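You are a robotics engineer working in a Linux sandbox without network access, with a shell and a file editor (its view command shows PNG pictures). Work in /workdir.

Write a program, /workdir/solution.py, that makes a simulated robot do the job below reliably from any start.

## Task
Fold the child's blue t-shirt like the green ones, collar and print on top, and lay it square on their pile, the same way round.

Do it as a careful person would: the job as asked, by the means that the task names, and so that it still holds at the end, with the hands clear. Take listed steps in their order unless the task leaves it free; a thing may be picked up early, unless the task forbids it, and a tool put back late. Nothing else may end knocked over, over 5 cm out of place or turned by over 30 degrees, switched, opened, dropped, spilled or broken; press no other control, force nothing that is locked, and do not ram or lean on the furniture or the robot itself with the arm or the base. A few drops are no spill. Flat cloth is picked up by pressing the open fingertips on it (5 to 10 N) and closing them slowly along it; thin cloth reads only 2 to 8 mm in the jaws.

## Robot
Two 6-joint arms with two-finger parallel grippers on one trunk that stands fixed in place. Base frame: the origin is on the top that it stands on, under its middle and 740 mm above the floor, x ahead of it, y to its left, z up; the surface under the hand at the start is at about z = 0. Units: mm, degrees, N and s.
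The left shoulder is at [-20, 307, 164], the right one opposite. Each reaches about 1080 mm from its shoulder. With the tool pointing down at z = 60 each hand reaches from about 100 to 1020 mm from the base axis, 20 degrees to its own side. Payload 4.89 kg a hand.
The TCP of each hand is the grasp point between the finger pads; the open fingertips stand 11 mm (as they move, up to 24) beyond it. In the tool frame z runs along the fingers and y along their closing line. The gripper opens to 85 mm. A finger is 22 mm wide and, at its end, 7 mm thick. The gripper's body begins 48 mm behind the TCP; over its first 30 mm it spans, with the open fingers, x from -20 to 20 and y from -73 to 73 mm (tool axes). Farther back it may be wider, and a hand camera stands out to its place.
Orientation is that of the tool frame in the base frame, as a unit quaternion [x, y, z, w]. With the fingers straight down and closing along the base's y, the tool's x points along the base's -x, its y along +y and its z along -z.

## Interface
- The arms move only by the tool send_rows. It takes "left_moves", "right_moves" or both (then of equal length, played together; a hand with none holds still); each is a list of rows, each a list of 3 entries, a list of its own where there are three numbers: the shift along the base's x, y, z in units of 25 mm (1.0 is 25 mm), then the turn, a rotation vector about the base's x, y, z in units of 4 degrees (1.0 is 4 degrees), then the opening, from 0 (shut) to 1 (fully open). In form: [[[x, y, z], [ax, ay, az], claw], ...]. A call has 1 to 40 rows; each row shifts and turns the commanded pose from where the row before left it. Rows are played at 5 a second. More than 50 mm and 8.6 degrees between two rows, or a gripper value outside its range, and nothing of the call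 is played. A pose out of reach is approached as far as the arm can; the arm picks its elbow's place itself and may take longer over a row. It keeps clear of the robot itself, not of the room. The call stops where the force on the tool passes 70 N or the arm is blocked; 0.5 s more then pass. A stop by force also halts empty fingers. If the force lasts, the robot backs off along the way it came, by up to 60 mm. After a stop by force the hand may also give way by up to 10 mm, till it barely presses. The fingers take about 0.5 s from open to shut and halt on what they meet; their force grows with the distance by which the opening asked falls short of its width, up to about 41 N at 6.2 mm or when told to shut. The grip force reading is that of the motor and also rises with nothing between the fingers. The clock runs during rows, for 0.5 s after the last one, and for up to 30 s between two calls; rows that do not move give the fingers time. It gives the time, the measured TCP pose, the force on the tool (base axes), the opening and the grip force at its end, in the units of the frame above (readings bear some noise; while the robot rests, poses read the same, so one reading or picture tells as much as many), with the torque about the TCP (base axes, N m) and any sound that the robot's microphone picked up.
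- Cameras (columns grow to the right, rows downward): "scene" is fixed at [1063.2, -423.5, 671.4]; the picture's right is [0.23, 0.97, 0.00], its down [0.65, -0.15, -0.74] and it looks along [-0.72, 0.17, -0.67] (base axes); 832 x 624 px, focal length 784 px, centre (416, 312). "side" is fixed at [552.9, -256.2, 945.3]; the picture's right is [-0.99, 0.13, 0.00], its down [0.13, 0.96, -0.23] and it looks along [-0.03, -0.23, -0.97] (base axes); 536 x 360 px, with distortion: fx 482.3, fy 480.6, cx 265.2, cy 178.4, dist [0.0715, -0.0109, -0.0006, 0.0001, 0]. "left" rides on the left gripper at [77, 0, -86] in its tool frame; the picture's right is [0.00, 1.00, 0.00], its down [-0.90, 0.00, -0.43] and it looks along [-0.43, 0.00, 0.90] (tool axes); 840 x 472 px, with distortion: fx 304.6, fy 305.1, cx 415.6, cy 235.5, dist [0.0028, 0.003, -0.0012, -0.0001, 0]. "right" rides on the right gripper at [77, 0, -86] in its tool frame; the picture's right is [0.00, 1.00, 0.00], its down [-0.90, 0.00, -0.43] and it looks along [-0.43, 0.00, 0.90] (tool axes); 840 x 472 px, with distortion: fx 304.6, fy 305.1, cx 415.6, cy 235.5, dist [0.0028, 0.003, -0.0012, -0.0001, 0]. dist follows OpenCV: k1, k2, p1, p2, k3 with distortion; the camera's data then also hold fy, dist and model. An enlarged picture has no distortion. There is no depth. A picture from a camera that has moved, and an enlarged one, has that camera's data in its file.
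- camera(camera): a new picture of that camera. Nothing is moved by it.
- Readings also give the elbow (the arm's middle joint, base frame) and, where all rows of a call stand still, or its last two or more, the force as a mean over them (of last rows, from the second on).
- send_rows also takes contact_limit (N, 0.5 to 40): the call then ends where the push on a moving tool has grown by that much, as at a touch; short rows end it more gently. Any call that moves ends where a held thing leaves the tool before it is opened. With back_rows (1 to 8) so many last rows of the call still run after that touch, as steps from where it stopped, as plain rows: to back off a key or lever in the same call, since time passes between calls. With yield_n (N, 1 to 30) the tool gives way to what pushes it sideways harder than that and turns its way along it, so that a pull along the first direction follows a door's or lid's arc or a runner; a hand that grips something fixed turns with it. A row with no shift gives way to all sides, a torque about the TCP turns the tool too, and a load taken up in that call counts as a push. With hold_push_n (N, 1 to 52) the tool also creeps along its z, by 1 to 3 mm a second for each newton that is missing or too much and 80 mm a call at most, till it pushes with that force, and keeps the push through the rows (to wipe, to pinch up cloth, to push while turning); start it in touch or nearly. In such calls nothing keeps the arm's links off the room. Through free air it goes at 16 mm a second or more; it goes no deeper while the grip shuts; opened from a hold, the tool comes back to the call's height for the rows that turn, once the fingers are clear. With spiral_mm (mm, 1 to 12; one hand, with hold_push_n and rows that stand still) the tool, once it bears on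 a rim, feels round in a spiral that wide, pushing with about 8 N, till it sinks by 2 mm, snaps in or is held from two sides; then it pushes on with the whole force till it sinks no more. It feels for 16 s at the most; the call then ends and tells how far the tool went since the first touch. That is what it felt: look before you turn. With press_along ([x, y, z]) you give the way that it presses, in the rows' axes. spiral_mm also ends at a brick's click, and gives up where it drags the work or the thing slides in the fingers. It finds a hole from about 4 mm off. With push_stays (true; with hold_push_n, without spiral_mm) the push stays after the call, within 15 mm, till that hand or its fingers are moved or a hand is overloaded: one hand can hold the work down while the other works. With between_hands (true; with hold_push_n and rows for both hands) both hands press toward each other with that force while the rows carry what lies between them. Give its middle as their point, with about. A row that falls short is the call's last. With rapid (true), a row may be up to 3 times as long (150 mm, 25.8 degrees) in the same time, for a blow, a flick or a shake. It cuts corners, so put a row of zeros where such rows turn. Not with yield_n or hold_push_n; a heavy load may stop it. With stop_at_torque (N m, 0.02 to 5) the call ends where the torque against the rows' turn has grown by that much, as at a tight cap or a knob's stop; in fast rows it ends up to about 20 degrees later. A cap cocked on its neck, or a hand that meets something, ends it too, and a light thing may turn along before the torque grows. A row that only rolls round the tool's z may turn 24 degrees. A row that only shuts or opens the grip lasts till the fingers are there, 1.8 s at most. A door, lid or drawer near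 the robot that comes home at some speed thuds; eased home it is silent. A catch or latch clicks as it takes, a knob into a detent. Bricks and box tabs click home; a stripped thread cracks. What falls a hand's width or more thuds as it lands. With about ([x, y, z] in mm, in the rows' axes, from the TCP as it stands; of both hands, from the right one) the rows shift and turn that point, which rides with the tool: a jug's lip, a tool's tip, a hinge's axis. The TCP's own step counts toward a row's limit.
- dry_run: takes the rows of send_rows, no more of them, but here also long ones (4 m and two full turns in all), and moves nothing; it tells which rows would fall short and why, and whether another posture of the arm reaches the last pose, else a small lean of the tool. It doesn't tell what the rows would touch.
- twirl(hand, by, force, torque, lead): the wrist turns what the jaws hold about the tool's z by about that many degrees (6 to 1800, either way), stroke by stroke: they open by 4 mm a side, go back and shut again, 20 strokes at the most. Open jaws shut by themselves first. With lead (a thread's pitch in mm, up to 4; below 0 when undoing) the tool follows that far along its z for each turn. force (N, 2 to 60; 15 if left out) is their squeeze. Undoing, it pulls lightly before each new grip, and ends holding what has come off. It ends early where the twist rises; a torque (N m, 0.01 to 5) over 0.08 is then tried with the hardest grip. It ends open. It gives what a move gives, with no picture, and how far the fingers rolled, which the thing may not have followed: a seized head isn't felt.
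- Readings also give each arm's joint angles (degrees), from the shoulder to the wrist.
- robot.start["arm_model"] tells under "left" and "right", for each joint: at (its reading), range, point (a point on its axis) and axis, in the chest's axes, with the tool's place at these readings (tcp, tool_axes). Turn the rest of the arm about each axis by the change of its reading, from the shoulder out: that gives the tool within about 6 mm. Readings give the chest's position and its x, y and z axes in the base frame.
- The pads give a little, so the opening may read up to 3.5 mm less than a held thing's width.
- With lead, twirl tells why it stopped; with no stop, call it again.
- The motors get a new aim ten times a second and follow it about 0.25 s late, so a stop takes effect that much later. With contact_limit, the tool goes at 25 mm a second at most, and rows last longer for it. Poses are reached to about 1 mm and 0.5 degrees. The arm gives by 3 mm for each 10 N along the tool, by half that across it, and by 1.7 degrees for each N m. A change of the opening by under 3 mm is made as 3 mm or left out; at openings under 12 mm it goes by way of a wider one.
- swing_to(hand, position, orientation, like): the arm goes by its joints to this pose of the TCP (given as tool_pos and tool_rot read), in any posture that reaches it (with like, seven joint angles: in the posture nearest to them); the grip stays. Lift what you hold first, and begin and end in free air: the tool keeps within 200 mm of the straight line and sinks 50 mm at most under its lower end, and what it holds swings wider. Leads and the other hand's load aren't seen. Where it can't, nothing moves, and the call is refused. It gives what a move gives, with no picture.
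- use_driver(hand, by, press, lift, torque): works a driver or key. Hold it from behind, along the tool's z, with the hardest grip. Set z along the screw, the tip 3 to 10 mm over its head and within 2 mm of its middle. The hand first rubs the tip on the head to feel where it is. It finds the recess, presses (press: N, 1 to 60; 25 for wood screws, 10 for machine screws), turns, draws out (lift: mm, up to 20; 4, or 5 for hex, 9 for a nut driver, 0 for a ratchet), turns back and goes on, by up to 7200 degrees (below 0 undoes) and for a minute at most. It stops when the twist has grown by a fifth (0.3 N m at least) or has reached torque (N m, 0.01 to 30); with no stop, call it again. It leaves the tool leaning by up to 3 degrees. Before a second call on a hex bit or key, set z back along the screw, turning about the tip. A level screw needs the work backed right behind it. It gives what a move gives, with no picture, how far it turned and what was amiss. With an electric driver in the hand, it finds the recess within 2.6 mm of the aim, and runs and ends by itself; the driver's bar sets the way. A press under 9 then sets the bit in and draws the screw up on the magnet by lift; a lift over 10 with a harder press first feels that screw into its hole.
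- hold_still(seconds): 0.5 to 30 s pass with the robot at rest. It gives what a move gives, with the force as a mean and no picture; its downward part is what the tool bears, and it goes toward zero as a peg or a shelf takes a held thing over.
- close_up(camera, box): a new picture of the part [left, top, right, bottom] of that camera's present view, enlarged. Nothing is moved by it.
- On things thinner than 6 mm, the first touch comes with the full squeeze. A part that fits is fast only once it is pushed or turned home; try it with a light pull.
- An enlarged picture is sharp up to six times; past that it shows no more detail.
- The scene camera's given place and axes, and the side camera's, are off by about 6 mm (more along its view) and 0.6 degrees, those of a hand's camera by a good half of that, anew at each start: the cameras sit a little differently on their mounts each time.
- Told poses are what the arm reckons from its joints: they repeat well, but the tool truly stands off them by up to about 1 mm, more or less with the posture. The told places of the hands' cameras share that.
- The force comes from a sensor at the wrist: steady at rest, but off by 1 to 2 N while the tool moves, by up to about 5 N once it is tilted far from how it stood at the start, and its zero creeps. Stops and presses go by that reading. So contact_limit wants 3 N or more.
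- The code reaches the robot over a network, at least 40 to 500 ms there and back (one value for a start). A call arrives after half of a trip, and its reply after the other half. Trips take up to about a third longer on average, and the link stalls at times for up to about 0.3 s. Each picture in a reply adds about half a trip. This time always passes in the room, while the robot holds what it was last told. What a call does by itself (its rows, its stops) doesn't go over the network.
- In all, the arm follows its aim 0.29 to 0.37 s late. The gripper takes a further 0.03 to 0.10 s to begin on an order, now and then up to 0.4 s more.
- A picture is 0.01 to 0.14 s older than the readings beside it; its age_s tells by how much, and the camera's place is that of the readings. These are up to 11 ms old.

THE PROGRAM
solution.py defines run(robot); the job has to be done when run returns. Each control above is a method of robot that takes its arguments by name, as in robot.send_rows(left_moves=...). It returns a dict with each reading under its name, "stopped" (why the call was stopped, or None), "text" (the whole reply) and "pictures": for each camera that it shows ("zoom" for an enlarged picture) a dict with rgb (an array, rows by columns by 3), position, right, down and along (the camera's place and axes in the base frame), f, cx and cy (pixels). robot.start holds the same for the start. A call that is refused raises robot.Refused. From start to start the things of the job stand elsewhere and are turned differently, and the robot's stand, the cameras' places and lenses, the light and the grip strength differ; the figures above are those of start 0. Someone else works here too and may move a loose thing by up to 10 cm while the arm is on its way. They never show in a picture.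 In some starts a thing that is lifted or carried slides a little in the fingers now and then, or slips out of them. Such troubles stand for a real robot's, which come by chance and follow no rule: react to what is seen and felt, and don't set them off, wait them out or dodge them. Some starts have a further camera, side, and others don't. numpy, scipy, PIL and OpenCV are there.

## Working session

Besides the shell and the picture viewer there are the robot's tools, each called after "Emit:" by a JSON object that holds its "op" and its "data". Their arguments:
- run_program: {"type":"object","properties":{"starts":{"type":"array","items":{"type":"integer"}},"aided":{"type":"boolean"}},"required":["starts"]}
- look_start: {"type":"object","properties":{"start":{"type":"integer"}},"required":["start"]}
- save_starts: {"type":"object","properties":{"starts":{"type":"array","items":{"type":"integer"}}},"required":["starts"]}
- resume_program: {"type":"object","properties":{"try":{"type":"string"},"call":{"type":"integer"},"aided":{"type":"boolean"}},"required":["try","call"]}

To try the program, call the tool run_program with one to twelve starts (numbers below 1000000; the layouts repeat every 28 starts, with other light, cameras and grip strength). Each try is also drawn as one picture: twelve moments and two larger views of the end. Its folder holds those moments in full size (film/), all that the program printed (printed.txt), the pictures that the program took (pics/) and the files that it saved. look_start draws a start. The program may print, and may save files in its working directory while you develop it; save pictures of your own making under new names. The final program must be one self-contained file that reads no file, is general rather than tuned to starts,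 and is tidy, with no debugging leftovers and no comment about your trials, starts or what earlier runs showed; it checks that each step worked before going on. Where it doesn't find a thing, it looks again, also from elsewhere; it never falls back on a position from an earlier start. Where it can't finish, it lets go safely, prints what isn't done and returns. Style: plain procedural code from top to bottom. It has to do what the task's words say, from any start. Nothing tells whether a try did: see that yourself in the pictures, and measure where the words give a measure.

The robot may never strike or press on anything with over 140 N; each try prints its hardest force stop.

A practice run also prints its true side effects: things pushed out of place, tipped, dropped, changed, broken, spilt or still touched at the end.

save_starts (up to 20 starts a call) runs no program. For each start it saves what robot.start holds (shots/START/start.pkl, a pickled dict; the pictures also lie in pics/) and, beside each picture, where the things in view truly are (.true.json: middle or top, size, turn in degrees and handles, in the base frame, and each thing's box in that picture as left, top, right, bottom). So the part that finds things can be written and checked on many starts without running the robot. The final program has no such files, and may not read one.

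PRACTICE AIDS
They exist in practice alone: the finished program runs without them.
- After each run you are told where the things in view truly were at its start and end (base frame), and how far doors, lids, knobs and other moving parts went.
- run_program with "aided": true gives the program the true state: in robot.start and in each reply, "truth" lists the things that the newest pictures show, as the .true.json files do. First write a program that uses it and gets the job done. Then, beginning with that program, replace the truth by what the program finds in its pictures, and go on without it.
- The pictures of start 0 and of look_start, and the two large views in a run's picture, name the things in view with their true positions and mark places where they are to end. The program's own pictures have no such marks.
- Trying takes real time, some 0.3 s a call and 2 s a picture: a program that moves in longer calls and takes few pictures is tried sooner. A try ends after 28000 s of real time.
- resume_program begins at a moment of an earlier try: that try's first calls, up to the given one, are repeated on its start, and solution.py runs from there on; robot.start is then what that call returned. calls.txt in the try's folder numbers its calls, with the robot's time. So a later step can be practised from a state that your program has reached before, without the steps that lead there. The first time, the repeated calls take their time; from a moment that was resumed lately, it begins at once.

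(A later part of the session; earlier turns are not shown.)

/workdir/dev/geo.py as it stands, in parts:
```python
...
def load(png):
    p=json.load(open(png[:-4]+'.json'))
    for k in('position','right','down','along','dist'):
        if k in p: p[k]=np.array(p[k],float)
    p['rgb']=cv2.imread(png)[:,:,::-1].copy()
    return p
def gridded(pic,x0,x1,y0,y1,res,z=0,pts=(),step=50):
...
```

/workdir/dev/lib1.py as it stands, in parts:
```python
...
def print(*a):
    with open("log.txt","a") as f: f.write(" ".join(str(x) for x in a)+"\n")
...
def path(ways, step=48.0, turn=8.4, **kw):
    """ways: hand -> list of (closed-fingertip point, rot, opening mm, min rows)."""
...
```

View /workdir/tmp/m.jpg

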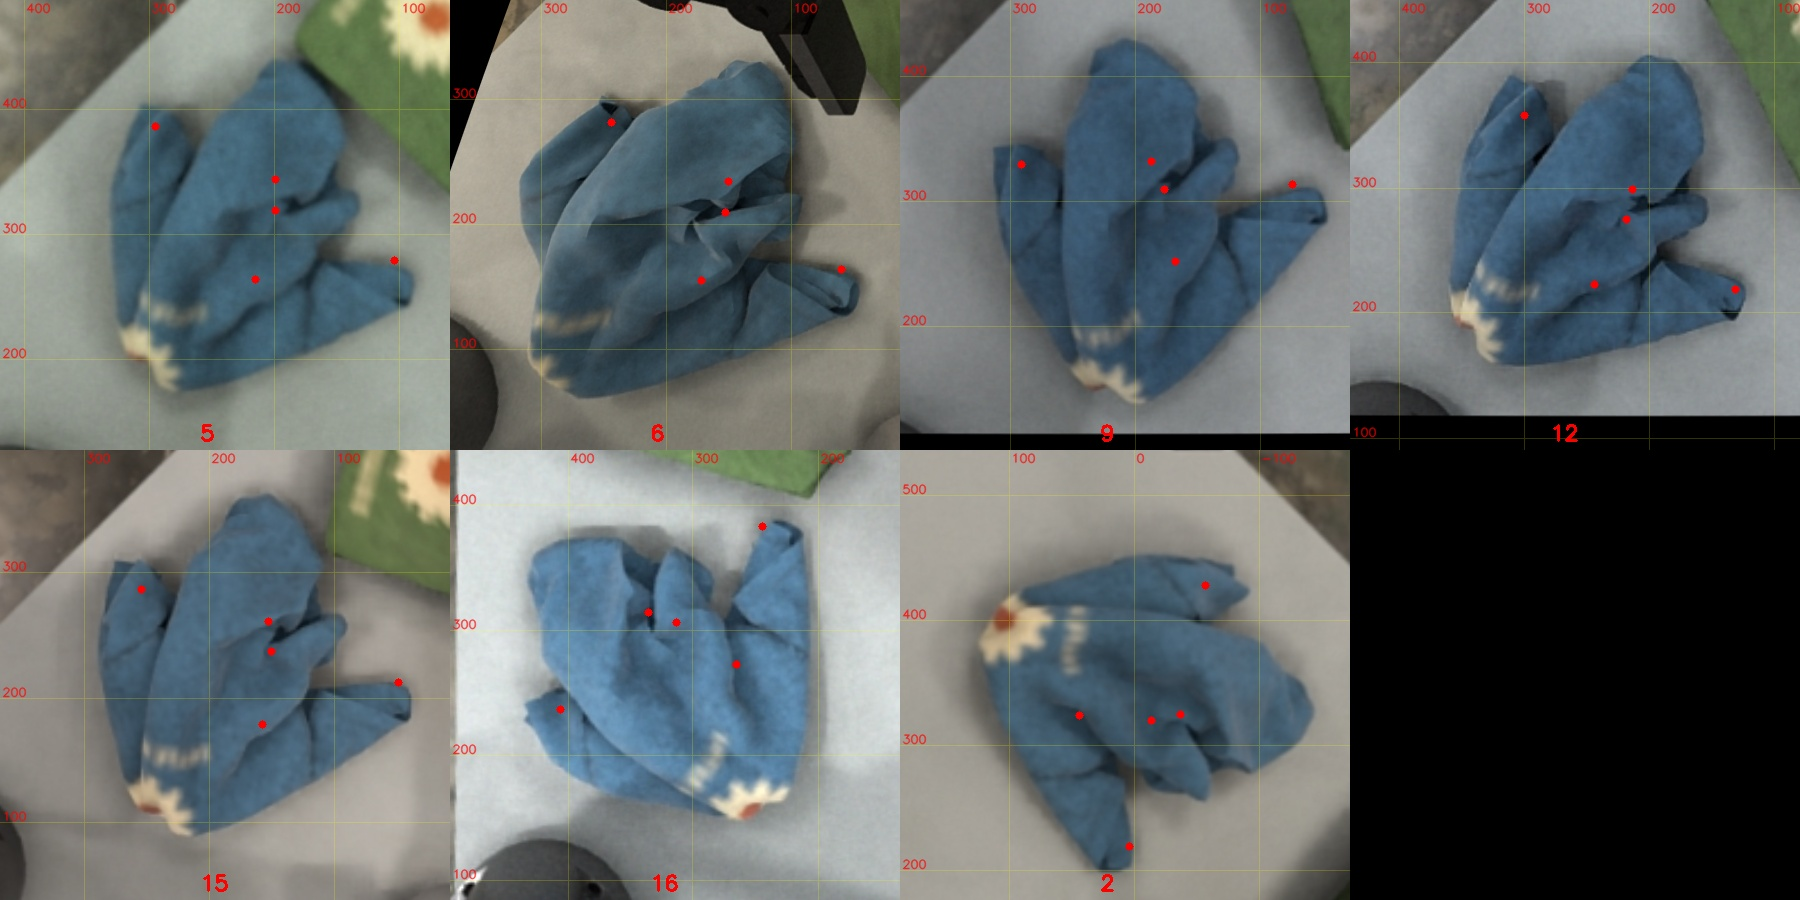

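```bash
cd /workdir; python dev/fitk.py; grep -h -E "^hem|T s1|T s2" runs/013_*/log.txt; python - <<'E'
import pickle,numpy as np
for n in range(0,28,3):
    s=pickle.load(open(f'shots/{n}/start.pkl','rb'))
    print(n,s['left_tool_pos'],s['right_tool_pos'],s['left_tool_rot'],s['right_tool_rot'],s['chest position'],s['arm_model']['left']['point'][0],s['arm_model']['right']['point'][0],list(s['pictures']))
E
python - <<'E'
import sys,glob,pickle; sys.path.insert(0,'/workdir/dev')
from geo import *
ims=[gridded(pickle.load(open(f,'rb')),160,680,-320,200,1.3,5,step=100)[:400,:400] for f in sorted(glob.glob('/workdir/runs/013_*/v_00_s1.pkl'))]
cv2.imwrite('/workdir/tmp/m.jpg',np.vstack([np.hstack(ims[:3]),np.hstack(ims[3:])]))
E
```

```text
Counter({'none': 849, (0, "the arm would meet the robot's body", False): 460, (1, 'the arm would meet the other arm', False): 199, (1, 'joint 3 at its end (1 is at the shoulder)', True): 84, (1, "the arm would meet the robot's body", True): 57, (0, 'joint 6 at its end (1 is at the shoulder)', False): 44, (1, 'the arm would meet the other arm', True): 35, (0, "the arm can't take that pose from this posture", False): 33, (1, 'joint 3 at its end (1 is at the shoulder)', False): 30, (1, 'joint 6 at its end (1 is at the shoulder)', True): 3, (0, 'the arm would meet the other arm', False): 3, (1, "the arm would meet the robot's body", False): 2, (0, 'joint 6 at its end (1 is at the shoulder)', True): 1})
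("the arm can't take that pose from this posture", 'mast', 2, 1, 450) 10 [111. 139. 149. 156. 168.]
("the arm can't take that pose from this posture", 'mast', 3, 1, 450) 3 [40. 62. 85. 86. 86.]
("the arm can't take that pose from this posture", 'self', 9, 1) 2 [8. 8. 8. 8. 8.]
("the arm can't take that pose from this posture", 'self', 9, 2) 18 [149. 165. 168. 171. 177.]
("the arm would meet the robot's body", 'both', 1, 7) 2 [53. 54. 56. 58. 60.]
("the arm would meet the robot's body", 'mast', 10, 1, 100) 13 [-36. -26. -22. -15.  -9.]
("the arm would meet the robot's body", 'mast', 10, 1, 26) 36 [-21. -14. -10.  -4.   9.]
("the arm would meet the robot's body", 'mast', 3, 1, 450) 3 [37. 46. 55. 67. 78.]
("the arm would meet the robot's body", 'mast', 6, 1, 100) 9 [-36. -20. -13.  -7.   4.]
("the arm would meet the robot's body", 'mast', 6, 1, 250) 4 [-57. -44. -39. -36. -36.]
("the arm would meet the robot's body", 'mast', 6, 1, 26) 9 [-18. -16.   0.   7.  10.]
("the arm would meet the robot's body", 'mast', 7, 1, 100) 6 [-18. -15.  -8.  -1.   1.]
("the arm would meet the robot's body", 'mast', 7, 1, 250) 1 [-60. -60. -60. -60. -60.]
("the arm would meet the robot's body", 'mast', 7, 1, 26) 7 [ 1.  2.  8.  9. 11.]
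("the arm would meet the robot's body", 'mast', 7, 1, 450) 1 [-60. -60. -60. -60. -60.]
("the arm would meet the robot's body", 'mast', 8, 0, 26) 81 [-5.  3.  8. 16. 26.]
("the arm would meet the robot's body", 'mast', 8, 1, 100) 9 [-17. -13.  -9.   5.  13.]
("the arm would meet the robot's body", 'mast', 8, 1, 250) 4 [-40. -35. -29. -21. -13.]
("the arm would meet the robot's body", 'mast', 9, 0, 26) 1 [7. 7. 7. 7. 7.]
("the arm would meet the robot's body", 'self', 10, 1) 22 [ 3.  9. 15. 18. 43.]
("the arm would meet the robot's body", 'self', 6, 2) 198 [23. 28. 31. 33. 38.]
("the arm would meet the robot's body", 'self', 8, 1) 32 [10. 19. 24. 35. 56.]
("the arm would meet the robot's body", 'self', 9, 1) 24 [ 8. 17. 23. 31. 40.]
('joint 3 at its end (1 is at the shoulder)', 'both', 3, 3) 1 [79. 79. 79. 79. 79.]
('joint 3 at its end (1 is at the shoulder)', 'both', 6, 7) 18 [-58. -39.  11.  98. 224.]
('joint 3 at its end (1 is at the shoulder)', 'both', 7, 10) 4 [-43. -31.   8.  52.  82.]
('joint 3 at its end (1 is at the shoulder)', 'both', 7, 8) 1 [59. 59. 59. 59. 59.]
('joint 3 at its end (1 is at the shoulder)', 'both', 8, 10) 3 [ 39.  85. 131. 141. 150.]
('joint 3 at its end (1 is at the shoulder)', 'both', 8, 8) 3 [-28. -14.  -0.  17.  34.]
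('joint 6 at its end (1 is at the shoulder)', 'mast', 2, 1, 450) 1 [124. 124. 124. 124. 124.]
('joint 6 at its end (1 is at the shoulder)', 'mast', 3, 1, 100) 1 [160. 160. 160. 160. 160.]
('joint 6 at its end (1 is at the shoulder)', 'mast', 3, 1, 250) 1 [154. 154. 154. 154. 154.]
('joint 6 at its end (1 is at the shoulder)', 'mast', 3, 1, 26) 1 [136. 136. 136. 136. 136.]
('joint 6 at its end (1 is at the shoulder)', 'mast', 6, 1, 250) 2 [14. 16. 17. 18. 20.]
('joint 6 at its end (1 is at the shoulder)', 'mast', 6, 1, 26) 4 [ 10.  39.  70.  96. 109.]
('joint 6 at its end (1 is at the shoulder)', 'mast', 7, 1, 450) 1 [3. 3. 3. 3. 3.]
('joint 6 at its end (1 is at the shoulder)', 'mast', 8, 0, 26) 11 [14. 35. 54. 83. 94.]
('joint 6 at its end (1 is at the shoulder)', 'mast', 8, 1, 100) 1 [110. 110. 110. 110. 110.]
('joint 6 at its end (1 is at the shoulder)', 'mast', 8, 1, 250) 2 [31. 43. 55. 67. 79.]
('joint 6 at its end (1 is at the shoulder)', 'mast', 8, 1, 450) 5 [ 36.  70.  77.  96. 121.]
('joint 6 at its end (1 is at the shoulder)', 'self', 5, 0) 1 [74. 74. 74. 74. 74.]
('joint 6 at its end (1 is at the shoulder)', 'self', 6, 2) 8 [ 33.  73. 100. 149. 172.]
('joint 6 at its end (1 is at the shoulder)', 'self', 7, 1) 1 [62. 62. 62. 62. 62.]
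('joint 6 at its end (1 is at the shoulder)', 'self', 9, 1) 3 [ 10.  13.  16.  65. 115.]
('joint 6 at its end (1 is at the shoulder)', 'self', 9, 2) 1 [188. 188. 188. 188. 188.]
('the arm would meet the other arm', 'both', 10, 10) 2 [-20. -17. -14. -11.  -7.]
('the arm would meet the other arm', 'both', 4, 7) 2 [ 6. 10. 15. 20. 24.]
('the arm would meet the other arm', 'both', 6, 7) 70 [-7. -2.  0.  2.  9.]
('the arm would meet the other arm', 'both', 7, 10) 59 [-55. -43. -33. -15.  -3.]
('the arm would meet the other arm', 'both', 7, 7) 6 [1. 1. 1. 1. 1.]
('the arm would meet the other arm', 'both', 7, 8) 17 [-18. -12. -10.  -5.  -0.]
('the arm would meet the other arm', 'both', 8, 10) 4 [-15. -11.  -9.  -8.  -5.]
('the arm would meet the other arm', 'both', 8, 8) 39 [-40. -24. -19.  -9.  -1.]
('the arm would meet the other arm', 'mast', 6, 1, 450) 2 [-14. -10.  -5.  -0.   4.]
('the arm would meet the other arm', 'mast', 8, 1, 450) 1 [-16. -16. -16. -16. -16.]
(0, "the arm would meet the robot's body") right hand would fall short: row 24, 25, 26, 27, 28, 29, 30, 31 (row 24: the arm would meet the robot's body; short by 11.0 mm and 0.0 degrees; no clear posture reaches the last pose from here; it does with the tool turned by [7.0, -13.0, 0.0] degrees about the base axes)
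(0, "the arm can't take that pose from this posture") right hand would fall short: row 26, 27, 28, 29, 30, 31 (row 26: the arm can't take that pose from this posture; short by 9.0 mm and 0.0 degrees; no clear posture reaches the last pose from here; it does with the tool turned by [-7.0, -29.0, 0.0] degrees about the base axes)
none every row is in reach
(0, 'joint 6 at its end (1 is at the shoulder)') right hand would fall short: row 26, 27, 28, 29, 30, 31 (row 26: joint 6 at its end (1 is at the shoulder); short by 9.0 mm and 0.0 degrees; no clear posture reaches the last pose from here; it does with the tool turned by [-9.0, -12.0, 0.0] degrees about the base axes)
(1, 'the arm would meet the other arm') left hand would fall short: row 27 (row 27: the arm would meet the other arm; short by 3.0 mm and 0.0 degrees; another posture of the arm reaches the last pose)
(1, 'joint 3 at its end (1 is at the shoulder)') right hand would fall short: row 1, 2, 3, 4, 5, 6, 7, 8, 9, 10, 11, 12, 13, 14, 15, 16, 17, 18, 19, 20, 21, 22, 23, 24, 25, 26, 27, 28, 29, 30, 31 (row 1: joint 3 at its end (1 is at the shoulder); short by 138.0 mm and 11.0 degrees; no clear posture reaches the last pose from here; it does with the
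(1, "the arm would meet the robot's body") left hand would fall short: row 1, 2, 3, 4, 5, 6, 7, 8, 9, 10 (row 1: the arm would meet the robot's body; short by 38.0 mm and 13.0 degrees; another posture of the arm reaches the last pose)
(1, 'joint 6 at its end (1 is at the shoulder)') right hand would fall short: row 1, 2 (row 1: joint 6 at its end (1 is at the shoulder); short by 7.0 mm and 3.0 degrees; another posture of the arm reaches the last pose)
(0, 'the arm would meet the other arm') left hand would fall short: row 28, 29, 30, 31 (row 28: the arm would meet the other arm; short by 11.0 mm and 0.0 degrees; no clear posture reaches the last pose from here; it does with the tool turned by [-9.0, -12.0, 0.0] degrees about the base axes)
   T s1 [[516, 71, 4], [510, -208, 2], [260, -258, 1], [327, 149, 1], [364, -61, 6]] 0.61 43.0
hem [523.  73.] [ 511.  -219.5]
   T s2 [[608, 99, 2], [610, -216, 6], [295, -297, 11], [273, 180, 5], [193, -61, 2]] 0.97 18.0
   T s1 [[519, 83, 11], [510, -209, 2], [263, -268, 4], [311, 154, 2], [365, -61, 6]] 0.63 34.0
hem [518.5  82. ] [ 508. -221.]
   T s2 [[609, 109, 2], [614, -197, 2], [276, -278, 11], [294, 137, 1], [311, -64, 8]] 0.8 39.0
   T s1 [[507, 89, 2], [497, -202, 2], [263, -268, 2], [323, 149, 1], [366, -58, 6]] 0.62 37.0
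hem [511.  82.] [ 506.5 -216.5]
   T s2 [[615, 101, 2], [608, -216, 9], [296, -295, 10], [279, 175, 6], [202, -58, 2]] 0.95 21.0
   T s1 [[524, 71, 5], [495, -212, 2], [260, -250, 3], [287, 181, 1], [366, -47, 6]] 0.64 32.0
hem [529.  76.] [ 496.  -219.5]
   T s2 [[613, 89, 2], [604, -206, 9], [295, -305, 6], [280, 168, 4], [203, -68, 7]] 0.94 28.0
   T s1 [[504, 71, 3], [501, -206, 2], [262, -267, 3], [324, 146, 1], [367, -60, 6]] 0.61 39.0
hem [506.5  77.5] [ 499. -218.]
   T s2 [[623, 74, 12], [601, -226, 7], [287, -285, 9], [282, 156, 7], [255, -68, 2]] 0.87 44.0
   T s1 [[512, 72, 4], [493, -199, 2], [256, -255, 4], [287, 176, 1], [367, -49, 6]] 0.63 33.0
hem [511.  79.] [ 494.5 -209. ]
   T s2 [[621, 63, 3], [608, -181, 2], [298, -278, 7], [302, 184, 3], [231, -42, 7]] 0.88 22.0
0 [473.3, -37.5, 288.3] [345.8, -494.5, 359.2] [0.0, 1.0, 0.0, 0.0] [-0.001, 1.0, 0.0, 0.001] [-0.1, 0.2, 164.0] [60.0, 420.0, 0.0] [60.0, -420.0, 0.0] ['scene', 'right', 'left', 'side']
3 [552.0, -100.7, 269.4] [440.1, -553.6, 344.6] [0.0, 1.0, 0.0, 0.0] [0.0, 1.0, -0.001, 0.0] [0.0, -0.1, 164.0] [60.0, 420.0, 0.0] [60.0, -420.0, 0.0] ['scene', 'right', 'left', 'side']
6 [433.3, 489.3, 356.9] [474.2, 6.9, 251.0] [0.0, 1.0, 0.0, 0.0] [0.0, 1.0, 0.0, 0.0] [0.1, 0.0, 164.0] [60.0, 420.0, 0.0] [60.0, -420.0, 0.0] ['scene', 'right', 'left', 'side']
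9 [452.7, 641.6, 342.9] [471.9, 56.2, 253.2] [0.0, 1.0, 0.0, 0.0] [0.0, 1.0, 0.0, 0.0] [-0.0, -0.0, 164.0] [60.0, 420.0, 0.0] [60.0, -420.0, 0.0] ['scene', 'right', 'left', 'side']
12 [466.2, 557.8, 263.4] [475.4, 1.0, 294.0] [0.0, 1.0, 0.0, 0.0] [0.0, 1.0, 0.0, 0.0] [-0.1, -0.1, 164.0] [60.0, 420.0, 0.0] [60.0, -420.0, 0.0] ['scene', 'right', 'left', 'side']
15 [436.1, 451.0, 355.0] [382.9, 66.1, 293.2] [-0.001, 1.0, 0.0, 0.0] [0.0, 1.0, 0.0, 0.0] [-0.1, 0.0, 163.8] [60.0, 420.0, 0.0] [60.0, -420.0, 0.0] ['scene', 'right', 'left', 'side']
18 [392.5, 510.3, 318.5] [473.3, 38.5, 309.4] [0.0, 1.0, 0.0, 0.0] [0.0, 1.0, 0.0, 0.0] [0.1, 0.1, 164.4] [60.0, 420.0, 0.0] [60.0, -420.0, 0.0] ['scene', 'right', 'left', 'side']
21 [465.1, 546.4, 308.0] [552.7, 94.0, 257.9] [0.001, 1.0, 0.002, 0.001] [0.0, 1.0, 0.0, -0.001] [0.0, 0.2, 164.0] [60.0, 420.0, 0.0] [60.0, -420.0, 0.0] ['scene', 'right', 'left', 'side']
24 [466.3, -91.5, 301.1] [444.3, -659.5, 267.2] [0.0, 1.0, 0.0, 0.0] [-0.002, 1.0, 0.0, 0.0] [-0.0, -0.1, 164.0] [60.0, 420.0, 0.0] [60.0, -420.0, 0.0] ['scene', 'right', 'left', 'side']
27 [460.6, 531.8, 326.6] [560.6, 7.6, 308.7] [-0.001, 1.0, -0.001, 0.0] [0.0, 1.0, 0.0, -0.001] [0.2, -0.0, 164.1] [60.0, 420.0, 0.0] [60.0, -420.0, 0.0] ['scene', 'right', 'left', 'side']
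```

View /workdir/tmp/m.jpg

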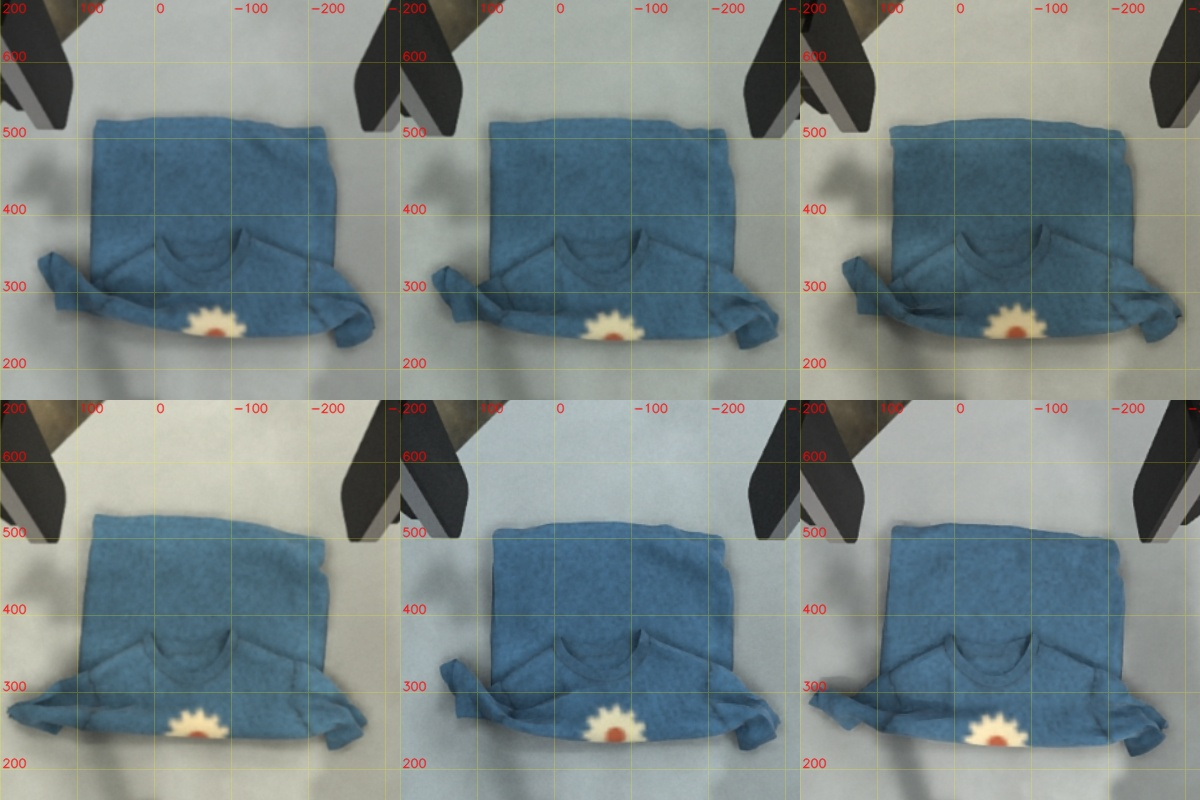

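```bash
cd /workdir; cat > dev/col0.py <<'E'
import sys,glob,pickle; sys.path.insert(0,'dev')
from geo import *
def lab(rgb):
    L=np.log(cv2.GaussianBlur(rgb.astype(np.float32),(0,0),1.0)+4); g=L.mean(2)
    rough=cv2.blur(np.hypot(cv2.Sobel(g,cv2.CV_32F,1,0),cv2.Sobel(g,cv2.CV_32F,0,1))/8,(7,7))
    ch=np.stack([L[...,0]-L[...,1],L[...,2]-L[...,1]],-1)
    s=(rough<np.percentile(rough,40))&(np.abs(ch).max(-1)<0.25); s&=g>=np.percentile(g[s],50)
    return ch-np.median(ch[s],0),g-np.median(g[s]),rough,np.median(ch[s],0),np.median(g[s]),np.median(rough[s])
out=[]
for n in range(28):
    s=pickle.load(open(f'shots/{n}/start.pkl','rb'))
    for cam in('left','right'):
        p=s['pictures'][cam]; ch,g,r,c0,g0,r0=lab(p['rgb'])
        b=(ch[...,1]-ch[...,0]>0.3)&(g>-1.5); gr=(ch[...,0]<-0.1)&(ch[...,1]<-0.25)&(g>-1.5)&(r<0.02)
        f=lambda m:(np.median(ch[m],0).round(2),np.median(g[m]).round(2)) if m.sum()>3000 else ''
        print(n,cam,c0.round(2),round(float(np.exp(g0))),round(float(r0),4),'blue',*f(b),'green',*f(gr))
E
python dev/col0.py; python - <<'E'
import sys,glob; sys.path.insert(0,'/workdir/dev')
from geo import *
fs=sorted(glob.glob('/workdir/runs/007_start15/pics/00*_[lr]*.png'))[:4]+sorted(glob.glob('/workdir/runs/013_start57/pics/*_right.png'))[-2:]
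print(fs)
ims=[cv2.imread(f) for f in fs]
cv2.imwrite('/workdir/tmp/m.jpg',np.vstack([np.hstack(ims[i:i+2]) for i in (0,2,4)]))
E
```

```text
0 left [-0.   -0.05] 205 0.0022 blue [-0.32  0.21] -0.71 green
0 right [-0.02 -0.02] 205 0.0025 blue [-0.31  0.21] -0.67 green [-0.18 -0.4 ] -0.69
1 left [-0.03 -0.02] 178 0.0038 blue [-0.33  0.21] -0.8 green
1 right [-0.03 -0.03] 175 0.0025 blue [-0.32  0.21] -0.65 green
2 left [ 0.03 -0.06] 143 0.0031 blue green
2 right [-0.01 -0.02] 147 0.0062 blue [-0.29  0.21] -0.46 green
3 left [ 0.   -0.02] 182 0.0021 blue [-0.32  0.21] -0.81 green [-0.15 -0.33] -0.55
3 right [-0.01 -0.04] 166 0.0024 blue [-0.33  0.21] -0.79 green [-0.18 -0.41] -0.64
4 left [-0.02 -0.02] 149 0.0024 blue [-0.32  0.21] -0.68 green [-0.16 -0.36] -0.75
4 right [ 0.02 -0.07] 218 0.0023 blue [-0.32  0.21] -0.65 green [-0.17 -0.41] -0.73
5 left [-0.  -0.1] 138 0.0096 blue [-0.37  0.25] -0.41 green
5 right [-0.01 -0.06] 167 0.0025 blue [-0.33  0.21] -0.66 green [-0.18 -0.41] -0.74
6 left [ 0.04 -0.08] 155 0.0082 blue [-0.3   0.21] -0.47 green [-0.15 -0.33] -0.57
6 right [ 0.03 -0.1 ] 159 0.0041 blue green [-0.18 -0.41] -0.75
7 left [-0.03  0.  ] 158 0.0034 blue [-0.32  0.21] -0.77 green
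7 right [-0.11  0.04] 168 0.0022 blue [-0.32  0.21] -0.63 green [-0.18 -0.39] -0.67
8 left [-0.02 -0.07] 203 0.0024 blue [-0.32  0.21] -0.7 green [-0.16 -0.35] -0.7
8 right [-0.01 -0.07] 195 0.0027 blue [-0.31  0.21] -0.59 green [-0.18 -0.4 ] -0.6
9 left [ 0.03 -0.04] 114 0.0112 blue [-0.37  0.26] -0.33 green
9 right [-0.01 -0.02] 171 0.0029 blue [-0.33  0.22] -0.59 green [-0.18 -0.4 ] -0.72
10 left [-0.02 -0.04] 179 0.0018 blue [-0.32  0.21] -0.89 green
10 right [ 0.02 -0.07] 166 0.0023 blue [-0.33  0.21] -0.77 green [-0.17 -0.39] -0.6
11 left [ 0.02 -0.06] 188 0.0026 blue [-0.32  0.21] -0.79 green [-0.15 -0.33] -0.66
11 right [-0.04 -0.04] 161 0.003 blue [-0.33  0.22] -0.67 green [-0.19 -0.41] -0.73
12 left [-0.02  0.  ] 148 0.0095 blue [-0.32  0.22] -0.38 green
12 right [-0.06  0.02] 209 0.0038 blue [-0.34  0.22] -0.64 green [-0.18 -0.38] -0.76
13 left [-0.02 -0.04] 163 0.0031 blue [-0.33  0.21] -0.73 green [-0.16 -0.35] -0.56
13 right [-0.01 -0.04] 151 0.0021 blue [-0.33  0.22] -0.63 green [-0.17 -0.4 ] -0.63
14 left [-0.02 -0.06] 158 0.0026 blue [-0.32  0.21] -0.78 green
14 right [-0.01 -0.08] 164 0.0031 blue [-0.31  0.21] -0.7 green [-0.18 -0.4 ] -0.68
15 left [ 0.09 -0.1 ] 115 0.0114 blue [-0.35  0.26] -0.18 green [-0.2 -0.3] -0.2
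15 right [-0.   -0.03] 152 0.0028 blue [-0.33  0.22] -0.58 green [-0.18 -0.4 ] -0.67
16 left [-0.03 -0.01] 192 0.005 blue [-0.33  0.22] -0.45 green [-0.16 -0.34] -0.45
16 right [-0.03 -0.  ] 185 0.0035 blue [-0.33  0.22] -0.67 green [-0.17 -0.37] -0.6
17 left [ 0.01 -0.08] 169 0.0021 blue [-0.33  0.21] -0.82 green
17 right [-0.   -0.05] 192 0.0023 blue [-0.33  0.21] -0.7 green [-0.18 -0.4 ] -0.68
18 left [-0.04 -0.03] 150 0.0054 blue [-0.33  0.22] -0.49 green [-0.15 -0.31] -0.41
18 right [-0.03 -0.01] 174 0.0035 blue [-0.34  0.22] -0.55 green [-0.18 -0.4 ] -0.61
19 left [ 0.02 -0.03] 216 0.0027 blue [-0.32  0.21] -0.67 green [-0.14 -0.35] -0.62
19 right [-0.01 -0.04] 219 0.003 blue [-0.32  0.21] -0.61 green [-0.17 -0.41] -0.66
20 left [-0.03 -0.05] 164 0.006 blue [-0.32  0.21] -0.57 green
20 right [-0.03 -0.01] 163 0.0026 blue [-0.35  0.22] -0.62 green [-0.18 -0.4 ] -0.65
21 left [-0.01 -0.04] 109 0.0115 blue [-0.36  0.26] -0.32 green
21 right [-0.11  0.03] 172 0.0033 blue green [-0.19 -0.39] -0.72
22 left [-0.05 -0.02] 193 0.0064 blue [-0.33  0.22] -0.44 green [-0.16 -0.32] -0.5
22 right [-0.04 -0.04] 186 0.0025 blue [-0.33  0.21] -0.56 green [-0.18 -0.4 ] -0.66
23 left [ 0.01 -0.12] 156 0.0108 blue [-0.32  0.22] -0.43 green
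23 right [ 0.03 -0.11] 159 0.0031 blue [-0.34  0.21] -0.51 green [-0.17 -0.41] -0.63
24 left [ 0.04 -0.09] 180 0.0021 blue [-0.33  0.22] -0.74 green [-0.15 -0.35] -0.58
24 right [ 0.02 -0.1 ] 190 0.0019 blue [-0.3   0.21] -0.65 green [-0.17 -0.4 ] -0.59
25 left [ 0.02 -0.09] 143 0.0117 blue [-0.14  0.19] -0.56 green
25 right [ 0.   -0.05] 161 0.0045 blue green [-0.18 -0.4 ] -0.58
26 left [-0.03 -0.01] 170 0.002 blue [-0.34  0.22] -0.69 green
26 right [-0.03 -0.03] 194 0.0024 blue [-0.31  0.21] -0.71 green [-0.18 -0.39] -0.61
27 left [ 0.02 -0.03] 151 0.0095 blue [-0.35  0.23] -0.37 green
27 right [-0.02 -0.01] 191 0.0034 blue [-0.33  0.21] -0.46 green [-0.18 -0.39] -0.63
['/workdir/runs/007_start15/pics/000_left.png', '/workdir/runs/007_start15/pics/000_right.png', '/workdir/runs/007_start15/pics/002_left.png', '/workdir/runs/007_start15/pics/003_right.png', '/workdir/runs/013_start57/pics/063_right.png', '/workdir/runs/013_start57/pics/077_right.png']
```

View /workdir/tmp/m.jpg

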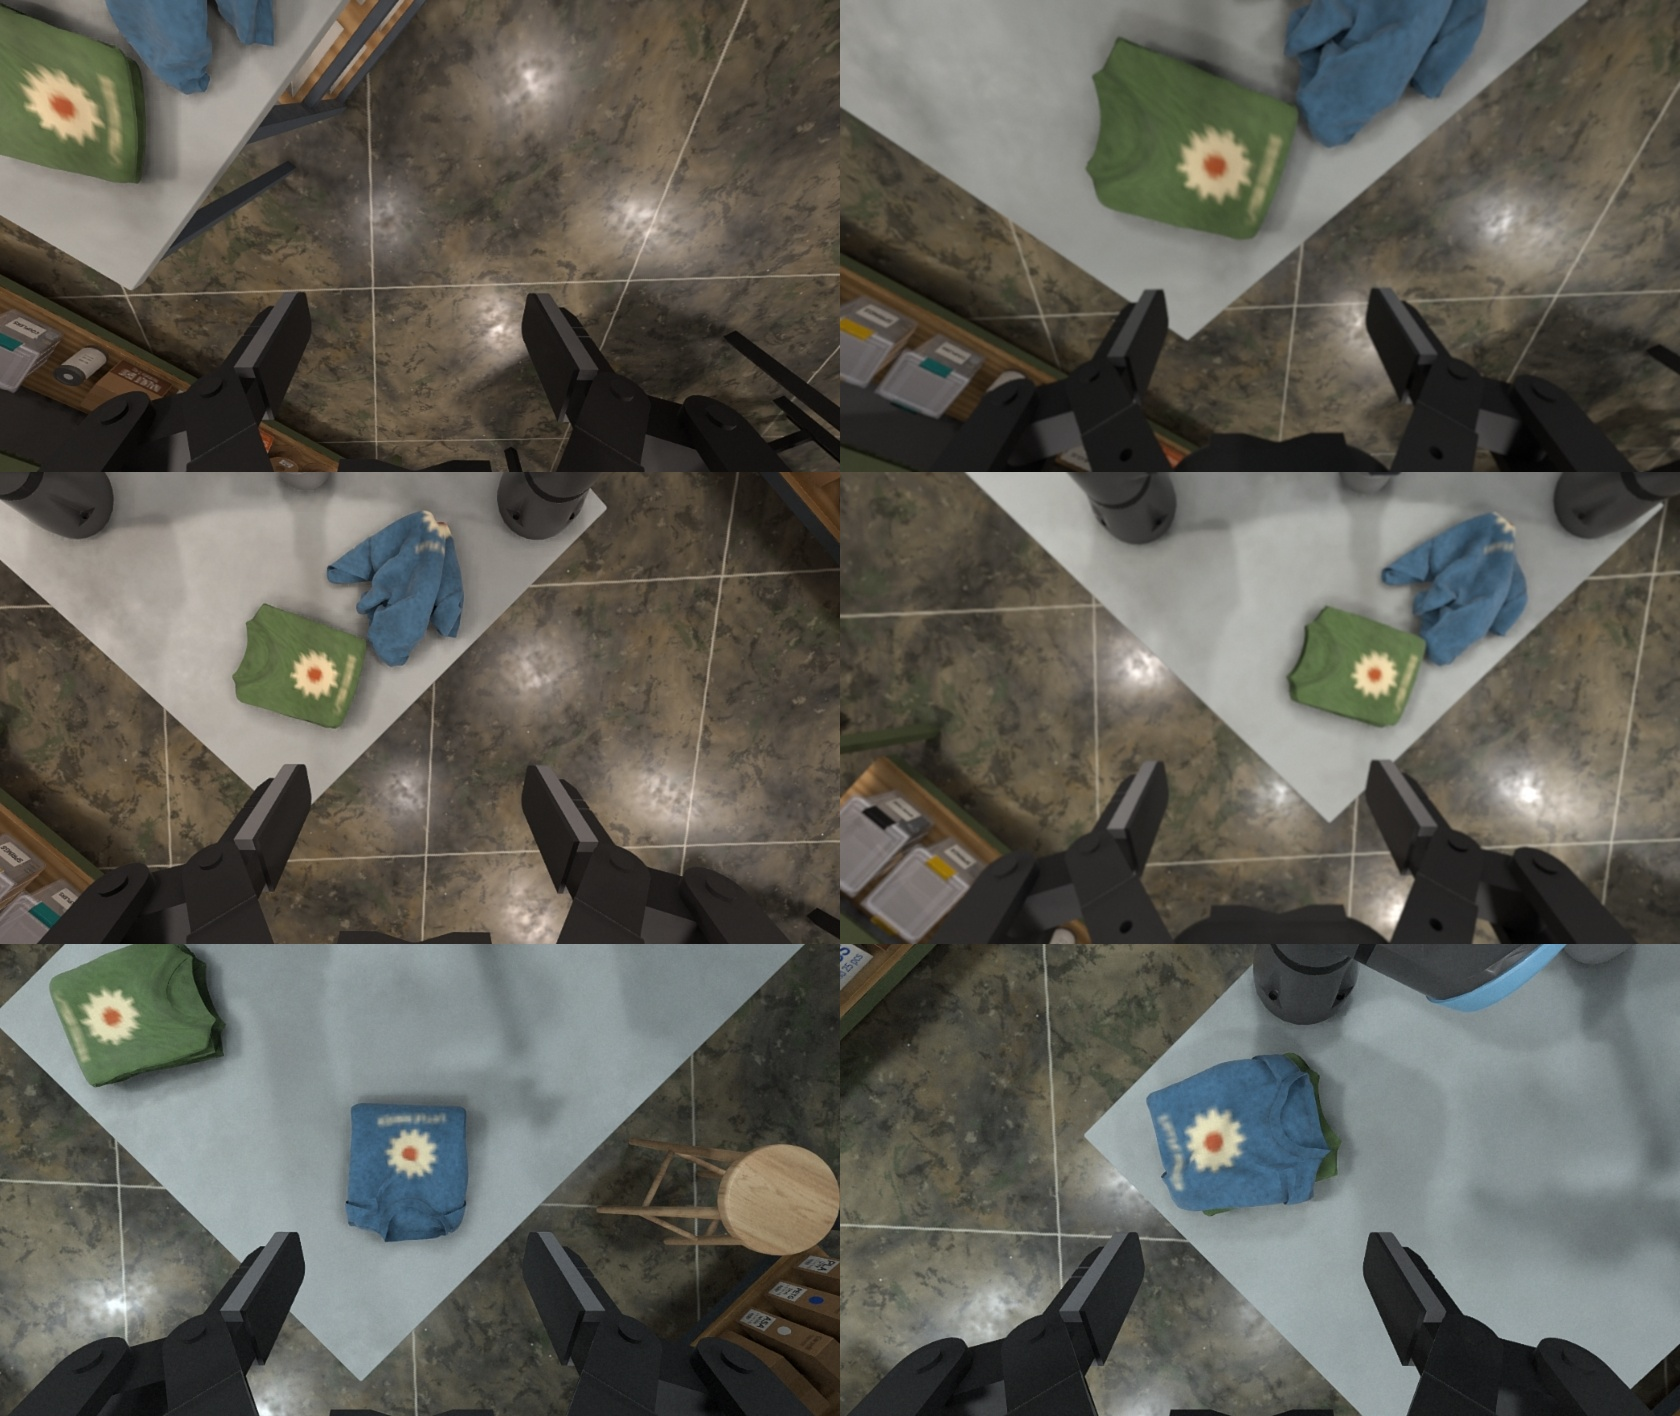

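```bash
cd /workdir; for s in 1 57; do cut -c1-200 runs/013_start$s/log.txt | head -22; done; for s in 29 85 113 141; do grep -E "force on" runs/013_start$s/log.txt | cut -c1-130; done; cat dev/mock1.py; cat runs/013_start57/pics/063_right.json; ls runs/013_start57; head -20 runs/013_start57/calls.txt
```

```text
variant 0
  t=2.1 real 2 l [393.0, -138.6, 203.8] w48.3 F[0.2, 0.0, -0.3] r [598.0, -341.0, 204.1] w48.0 F[-0.2, -1.3, -0.5] 
  t=4.1 real 6 l [412.8, -218.3, 26.0] w48.3 F[0.2, -0.2, 0.1] r [598.8, -341.1, 26.5] w48.3 F[-0.1, -0.1, 3.2] 
  t=5.4 real 11 l [413.2, -218.7, 21.0] w48.6 F[-1.8, 1.0, 10.1] r [599.2, -340.9, 25.8] w48.3 F[0.5, -0.5, 5.0] 
  t=8.1 real 28 l [413.5, -218.5, 24.2] w3.8 F[0.2, 0.9, 9.8] r [598.9, -340.7, 28.5] w4.5 F[-0.1, -1.0, 4.2] 
  t=11.5 real 60 l [559.5, 130.8, 363.2] w3.8 F[-0.7, -2.8, -0.4] r [558.5, -249.3, 363.9] w3.8 F[0.3, 2.7, -0.8] 
  t=13.0 real 30 l [559.1, 139.4, 362.7] w3.8 F[-0.3, -4.9, -0.6] r [558.8, -257.3, 364.6] w3.8 F[0.0, 4.8, -0.4] stopped in row 2 (right hand): the force on the tool changed by as much as was asked; 
   OFF left 31
   OFF right 33
  t=16.6 real 76 l [260.4, 136.5, 36.5] w3.8 F[0.2, -3.9, 0.0] r [260.3, -254.9, 35.3] w3.8 F[0.3, 3.3, 0.0] 
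  t=18.3 real 24 l [260.1, 137.2, 126.4] w44.8 F[-0.6, -0.2, -0.4] r [259.7, -256.1, 124.8] w44.8 F[-0.4, 0.2, -0.7] 
  t=21.8 real 6 l [399.8, 329.8, 284.9] w38.7 F[0.1, -0.3, -0.5] r [439.3, -60.7, 400.2] w85.1 F[-0.7, -0.3, -1.6] 
   T s1 [[516, 71, 4], [510, -208, 2], [260, -258, 1], [327, 149, 1], [364, -61, 6]] 0.61 43.0
hem [523.  73.] [ 511.  -219.5]
  t=24.7 real 4 l [511.0, 55.2, 154.6] w25.9 F[-0.6, -0.3, -0.2] r [500.6, -201.7, 152.9] w25.9 F[-0.8, 0.5, -0.4] 
  t=26.2 real 6 l [511.1, 54.9, 28.7] w25.9 F[0.0, -0.2, -0.1] r [500.4, -201.2, 26.9] w25.9 F[-0.2, 0.0, 0.9] 
  t=27.6 real 15 l [511.6, 54.7, 26.4] w25.9 F[-1.7, 0.0, 8.8] r [500.5, -201.2, 25.7] w26.2 F[-1.3, -0.2, 6.8] 
  t=29.3 real 23 l [511.7, 55.1, 26.7] w1.9 F[-1.1, -0.3, 6.4] r [501.2, -200.9, 26.3] w2.6 F[-1.0, 1.9, 6.3] 
  t=32.7 real 36 l [319.1, 66.2, 303.0] w1.9 F[-0.1, -0.8, -0.9] r [319.9, -184.6, 304.1] w1.9 F[0.2, 0.0, -1.2] 
  t=34.5 real 17 l [318.5, 82.0, 303.5] w1.9 F[0.0, -2.6, -0.6] r [320.7, -201.1, 303.5] w2.6 F[-0.3, 2.9, 0.2] stopped in row 3 (left hand): the force on the tool changed by as much as was asked; the
   OFF left 23
   OFF right 24
variant 2
  t=2.4 real 2 l [393.2, -137.8, 203.4] w48.5 F[-0.1, -0.6, 0.3] r [598.3, -340.4, 203.5] w48.5 F[0.0, -0.2, 0.1] 
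  t=4.6 real 7 l [413.4, -218.3, 25.5] w48.5 F[0.4, -0.6, -0.1] r [598.9, -341.0, 26.8] w48.5 F[-0.1, 0.0, 3.1] 
  t=6.2 real 12 l [413.5, -218.6, 21.3] w48.8 F[0.5, -0.8, 8.5] r [598.9, -341.0, 26.0] w48.5 F[-0.1, -0.5, 5.7] 
  t=9.2 real 31 l [413.4, -218.0, 24.4] w4.3 F[-1.8, 2.4, 10.8] r [599.0, -340.8, 29.2] w5.6 F[0.5, -0.2, 5.2] 
  t=12.8 real 68 l [559.0, 130.6, 362.1] w4.3 F[-0.2, -3.1, -0.7] r [559.0, -249.1, 364.1] w5.3 F[0.4, 2.6, -0.1] 
  t=14.7 real 35 l [558.9, 141.7, 361.6] w4.3 F[-0.1, -4.9, -0.6] r [559.1, -259.0, 364.9] w5.3 F[0.6, 4.7, 0.1] stopped in row 3 (left hand): the force on the tool changed by as much as was asked; th
   OFF left 28
   OFF right 31
  t=18.5 real 76 l [261.3, 138.1, 36.8] w4.3 F[0.3, -4.2, 0.0] r [261.5, -256.0, 36.3] w5.3 F[0.6, 3.6, 0.5] 
  t=20.7 real 31 l [260.0, 139.3, 126.7] w44.9 F[0.3, -0.6, -0.5] r [260.4, -257.4, 125.8] w45.2 F[0.2, -0.3, 0.1] 
  t=23.9 real 5 l [400.5, 329.5, 285.4] w41.6 F[0.2, -0.7, 0.0] r [440.1, -60.2, 400.5] w85.1 F[-0.3, 0.3, -0.2] 
   T s1 [[504, 71, 3], [501, -206, 2], [262, -267, 3], [324, 146, 1], [367, -60, 6]] 0.61 39.0
hem [506.5  77.5] [ 499. -218.]
  t=27.6 real 5 l [495.6, 59.0, 155.0] w24.8 F[0.1, -0.5, 0.1] r [488.4, -200.1, 153.6] w26.1 F[0.2, 0.1, 0.3] 
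  t=29.4 real 8 l [495.7, 59.2, 28.7] w24.8 F[0.4, -0.3, 0.8] r [488.4, -200.4, 27.4] w26.1 F[0.5, 0.0, 1.5] 
  t=31.1 real 20 l [496.0, 59.5, 27.0] w25.1 F[-0.3, -1.0, 6.3] r [488.8, -200.3, 26.2] w26.1 F[-1.0, -0.6, 7.8] 
  t=37.5 real 80 l [495.9, 59.0, 27.5] w2.6 F[0.7, 0.5, 7.0] r [488.9, -200.3, 26.4] w2.0 F[-0.8, 0.0, 5.3] 
  t=40.5 real 33 l [318.7, 64.3, 303.1] w1.7 F[0.4, -0.5, -0.7] r [319.2, -185.0, 304.7] w2.0 F[0.6, 0.0, -0.2] 
  t=42.7 real 20 l [319.2, 87.0, 302.3] w1.7 F[0.2, -2.8, -0.4] r [319.6, -208.0, 304.1] w2.0 F[-0.1, 2.4, -0.3] stopped in row 4 (left hand): the force on the tool changed by as much as was asked; th
   OFF left 18
   OFF right 17
  t=18.0 real 27 l [559.1, 139.4, 361.7] w4.5 F[-0.4, -3.9, -1.1] r [558.4, -256.6, 364.2] w5.2 F[0.4, 4.1, -0.9] stopped in row 2
  t=45.0 real 30 l [318.7, 82.8, 287.7] w2.0 F[0.6, -2.4, -0.2] r [319.6, -202.8, 288.4] w3.5 F[0.0, 2.5, -0.5] stopped in row 3 (
  t=13.9 real 34 l [560.1, 140.6, 362.3] w4.8 F[-0.4, -3.5, -0.2] r [558.5, -258.0, 363.3] w5.3 F[-0.2, 3.9, -1.0] stopped in row 
  t=36.1 real 18 l [319.4, 77.7, 283.0] w2.8 F[-0.4, -3.8, -0.5] r [318.5, -196.9, 283.9] w2.3 F[-0.1, 4.2, -0.5] stopped in row 3
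  t=16.7 real 30 l [559.2, 140.6, 362.2] w4.4 F[-0.6, -5.3, -0.2] r [558.6, -258.9, 364.7] w5.5 F[0.1, 4.2, -0.1] stopped in row 3
  t=38.4 real 27 l [320.0, 83.2, 318.9] w3.7 F[-1.2, -4.1, -0.4] r [319.4, -202.9, 318.9] w1.9 F[0.0, 2.1, 0.0] stopped in row 3 (
  t=16.8 real 30 l [559.4, 139.5, 362.1] w4.8 F[-0.7, -4.0, -0.6] r [559.2, -257.9, 364.0] w5.9 F[0.7, 3.5, -0.5] stopped in row 2
  t=42.8 real 20 l [319.2, 89.6, 292.6] w2.0 F[-0.5, -2.7, -0.1] r [318.9, -209.9, 293.3] w2.5 F[0.5, 2.6, 0.1] stopped in row 4 (
import sys,pickle,json,os,numpy as np,importlib.util
from scipy.spatial.transform import Rotation as Rot
class R:
    class Refused(Exception): pass
    def __init__(s,n):
        s.start=pickle.load(open(f'/workdir/shots/{n}/start.pkl','rb')); s.start['truth']=json.load(open(f'/workdir/shots/{n}/pics/000_scene.true.json'))['things']; s.r=dict(s.start)
    def send_rows(s,**kw):
        r=dict(s.r)
        for h in('left','right'):
            rows=kw.get(h+'_moves')
            if not rows: continue
            assert 1<=len(rows)<=40; json.dumps(rows)
            if 'contact_limit' in kw: rows=rows[:1]
            for d,a,g in rows:
                assert np.linalg.norm(d)<=2*(3 if kw.get('rapid') else 1) and np.linalg.norm(a)*4<=8.6*(3 if kw.get('rapid') else 1) and 0<=g<=1,(d,a,g)
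                r[h+'_tool_pos']=(np.array(r[h+'_tool_pos'])+np.array(d)*25).round(1).tolist()
                r[h+'_tool_rot']=(Rot.from_rotvec(np.radians(np.array(a)*4))*Rot.from_quat(r[h+'_tool_rot'])).as_quat().tolist()
            n=len(rows)
        r['stopped']='touch' if 'contact_limit' in kw else None
        r['time']+=0.6+0.2*n; s.r=r; r['left_ft_force']=r['right_ft_force']=[0,0,7 if 'hold_push_n' in kw else 0]; return r
    def hold_still(s,seconds): return s.r
    def camera(s,camera):
        import pickle as pk
        return dict(pictures={camera:pk.load(open("/workdir/runs/009_start57/v_01_s2.pkl","rb"))},truth=[])
        return dict(pictures=s.start['pictures'],truth=[dict(name='blue',own_corners=[[600,90,0],[600,-210,0],[300,-240,0],[300,120,0]],neck=[200,-60,0],lies_open=1,top_z=1)])
sp=importlib.util.spec_from_file_location('sol','/workdir/solution.py'); m=importlib.util.module_from_spec(sp); sp.loader.exec_module(m)
os.makedirs('/workdir/tmp/mock',exist_ok=True); os.chdir('/workdir/tmp/mock')
for n in sys.argv[1:]:
    r=R(n); m.run(r); print(n,r.r['time'])
{"position": [551.4, -59.5, 511.3], "right": [0.0003, 1.0, 0.0003], "down": [1.0, -0.0003, 0.007], "along": [0.007, 0.0004, -1.0], "f": 304.6, "cx": 415.6, "cy": 235.5, "fy": 305.1, "dist": [0.0028, 0.003, -0.0012, -0.0001, 0], "model": "radial", "age_s": 0.113}calls.txt
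film
film.png
log.txt
pics
printed.txt
solution.py
v_00_s1.pkl
v_01_s2.pkl
v_02_flaps.pkl
v_03_half.pkl
v_04_dragS.pkl
v_05_end.pkl
v_06_endS.pkl
1 2.4 s send_rows
2 4.6 s send_rows
3 6.2 s send_rows
4 9.2 s send_rows
5 12.8 s send_rows
6 14.7 s send_rows
7 18.5 s send_rows
8 20.7 s send_rows
9 23.9 s send_rows
10 24.3 s camera
11 27.6 s send_rows
12 29.4 s send_rows
13 31.1 s send_rows
14 37.5 s send_rows
15 40.5 s send_rows
16 42.7 s send_rows
17 47.7 s send_rows
18 49.7 s send_rows
19 52.9 s send_rows
20 53.4 s camera
```

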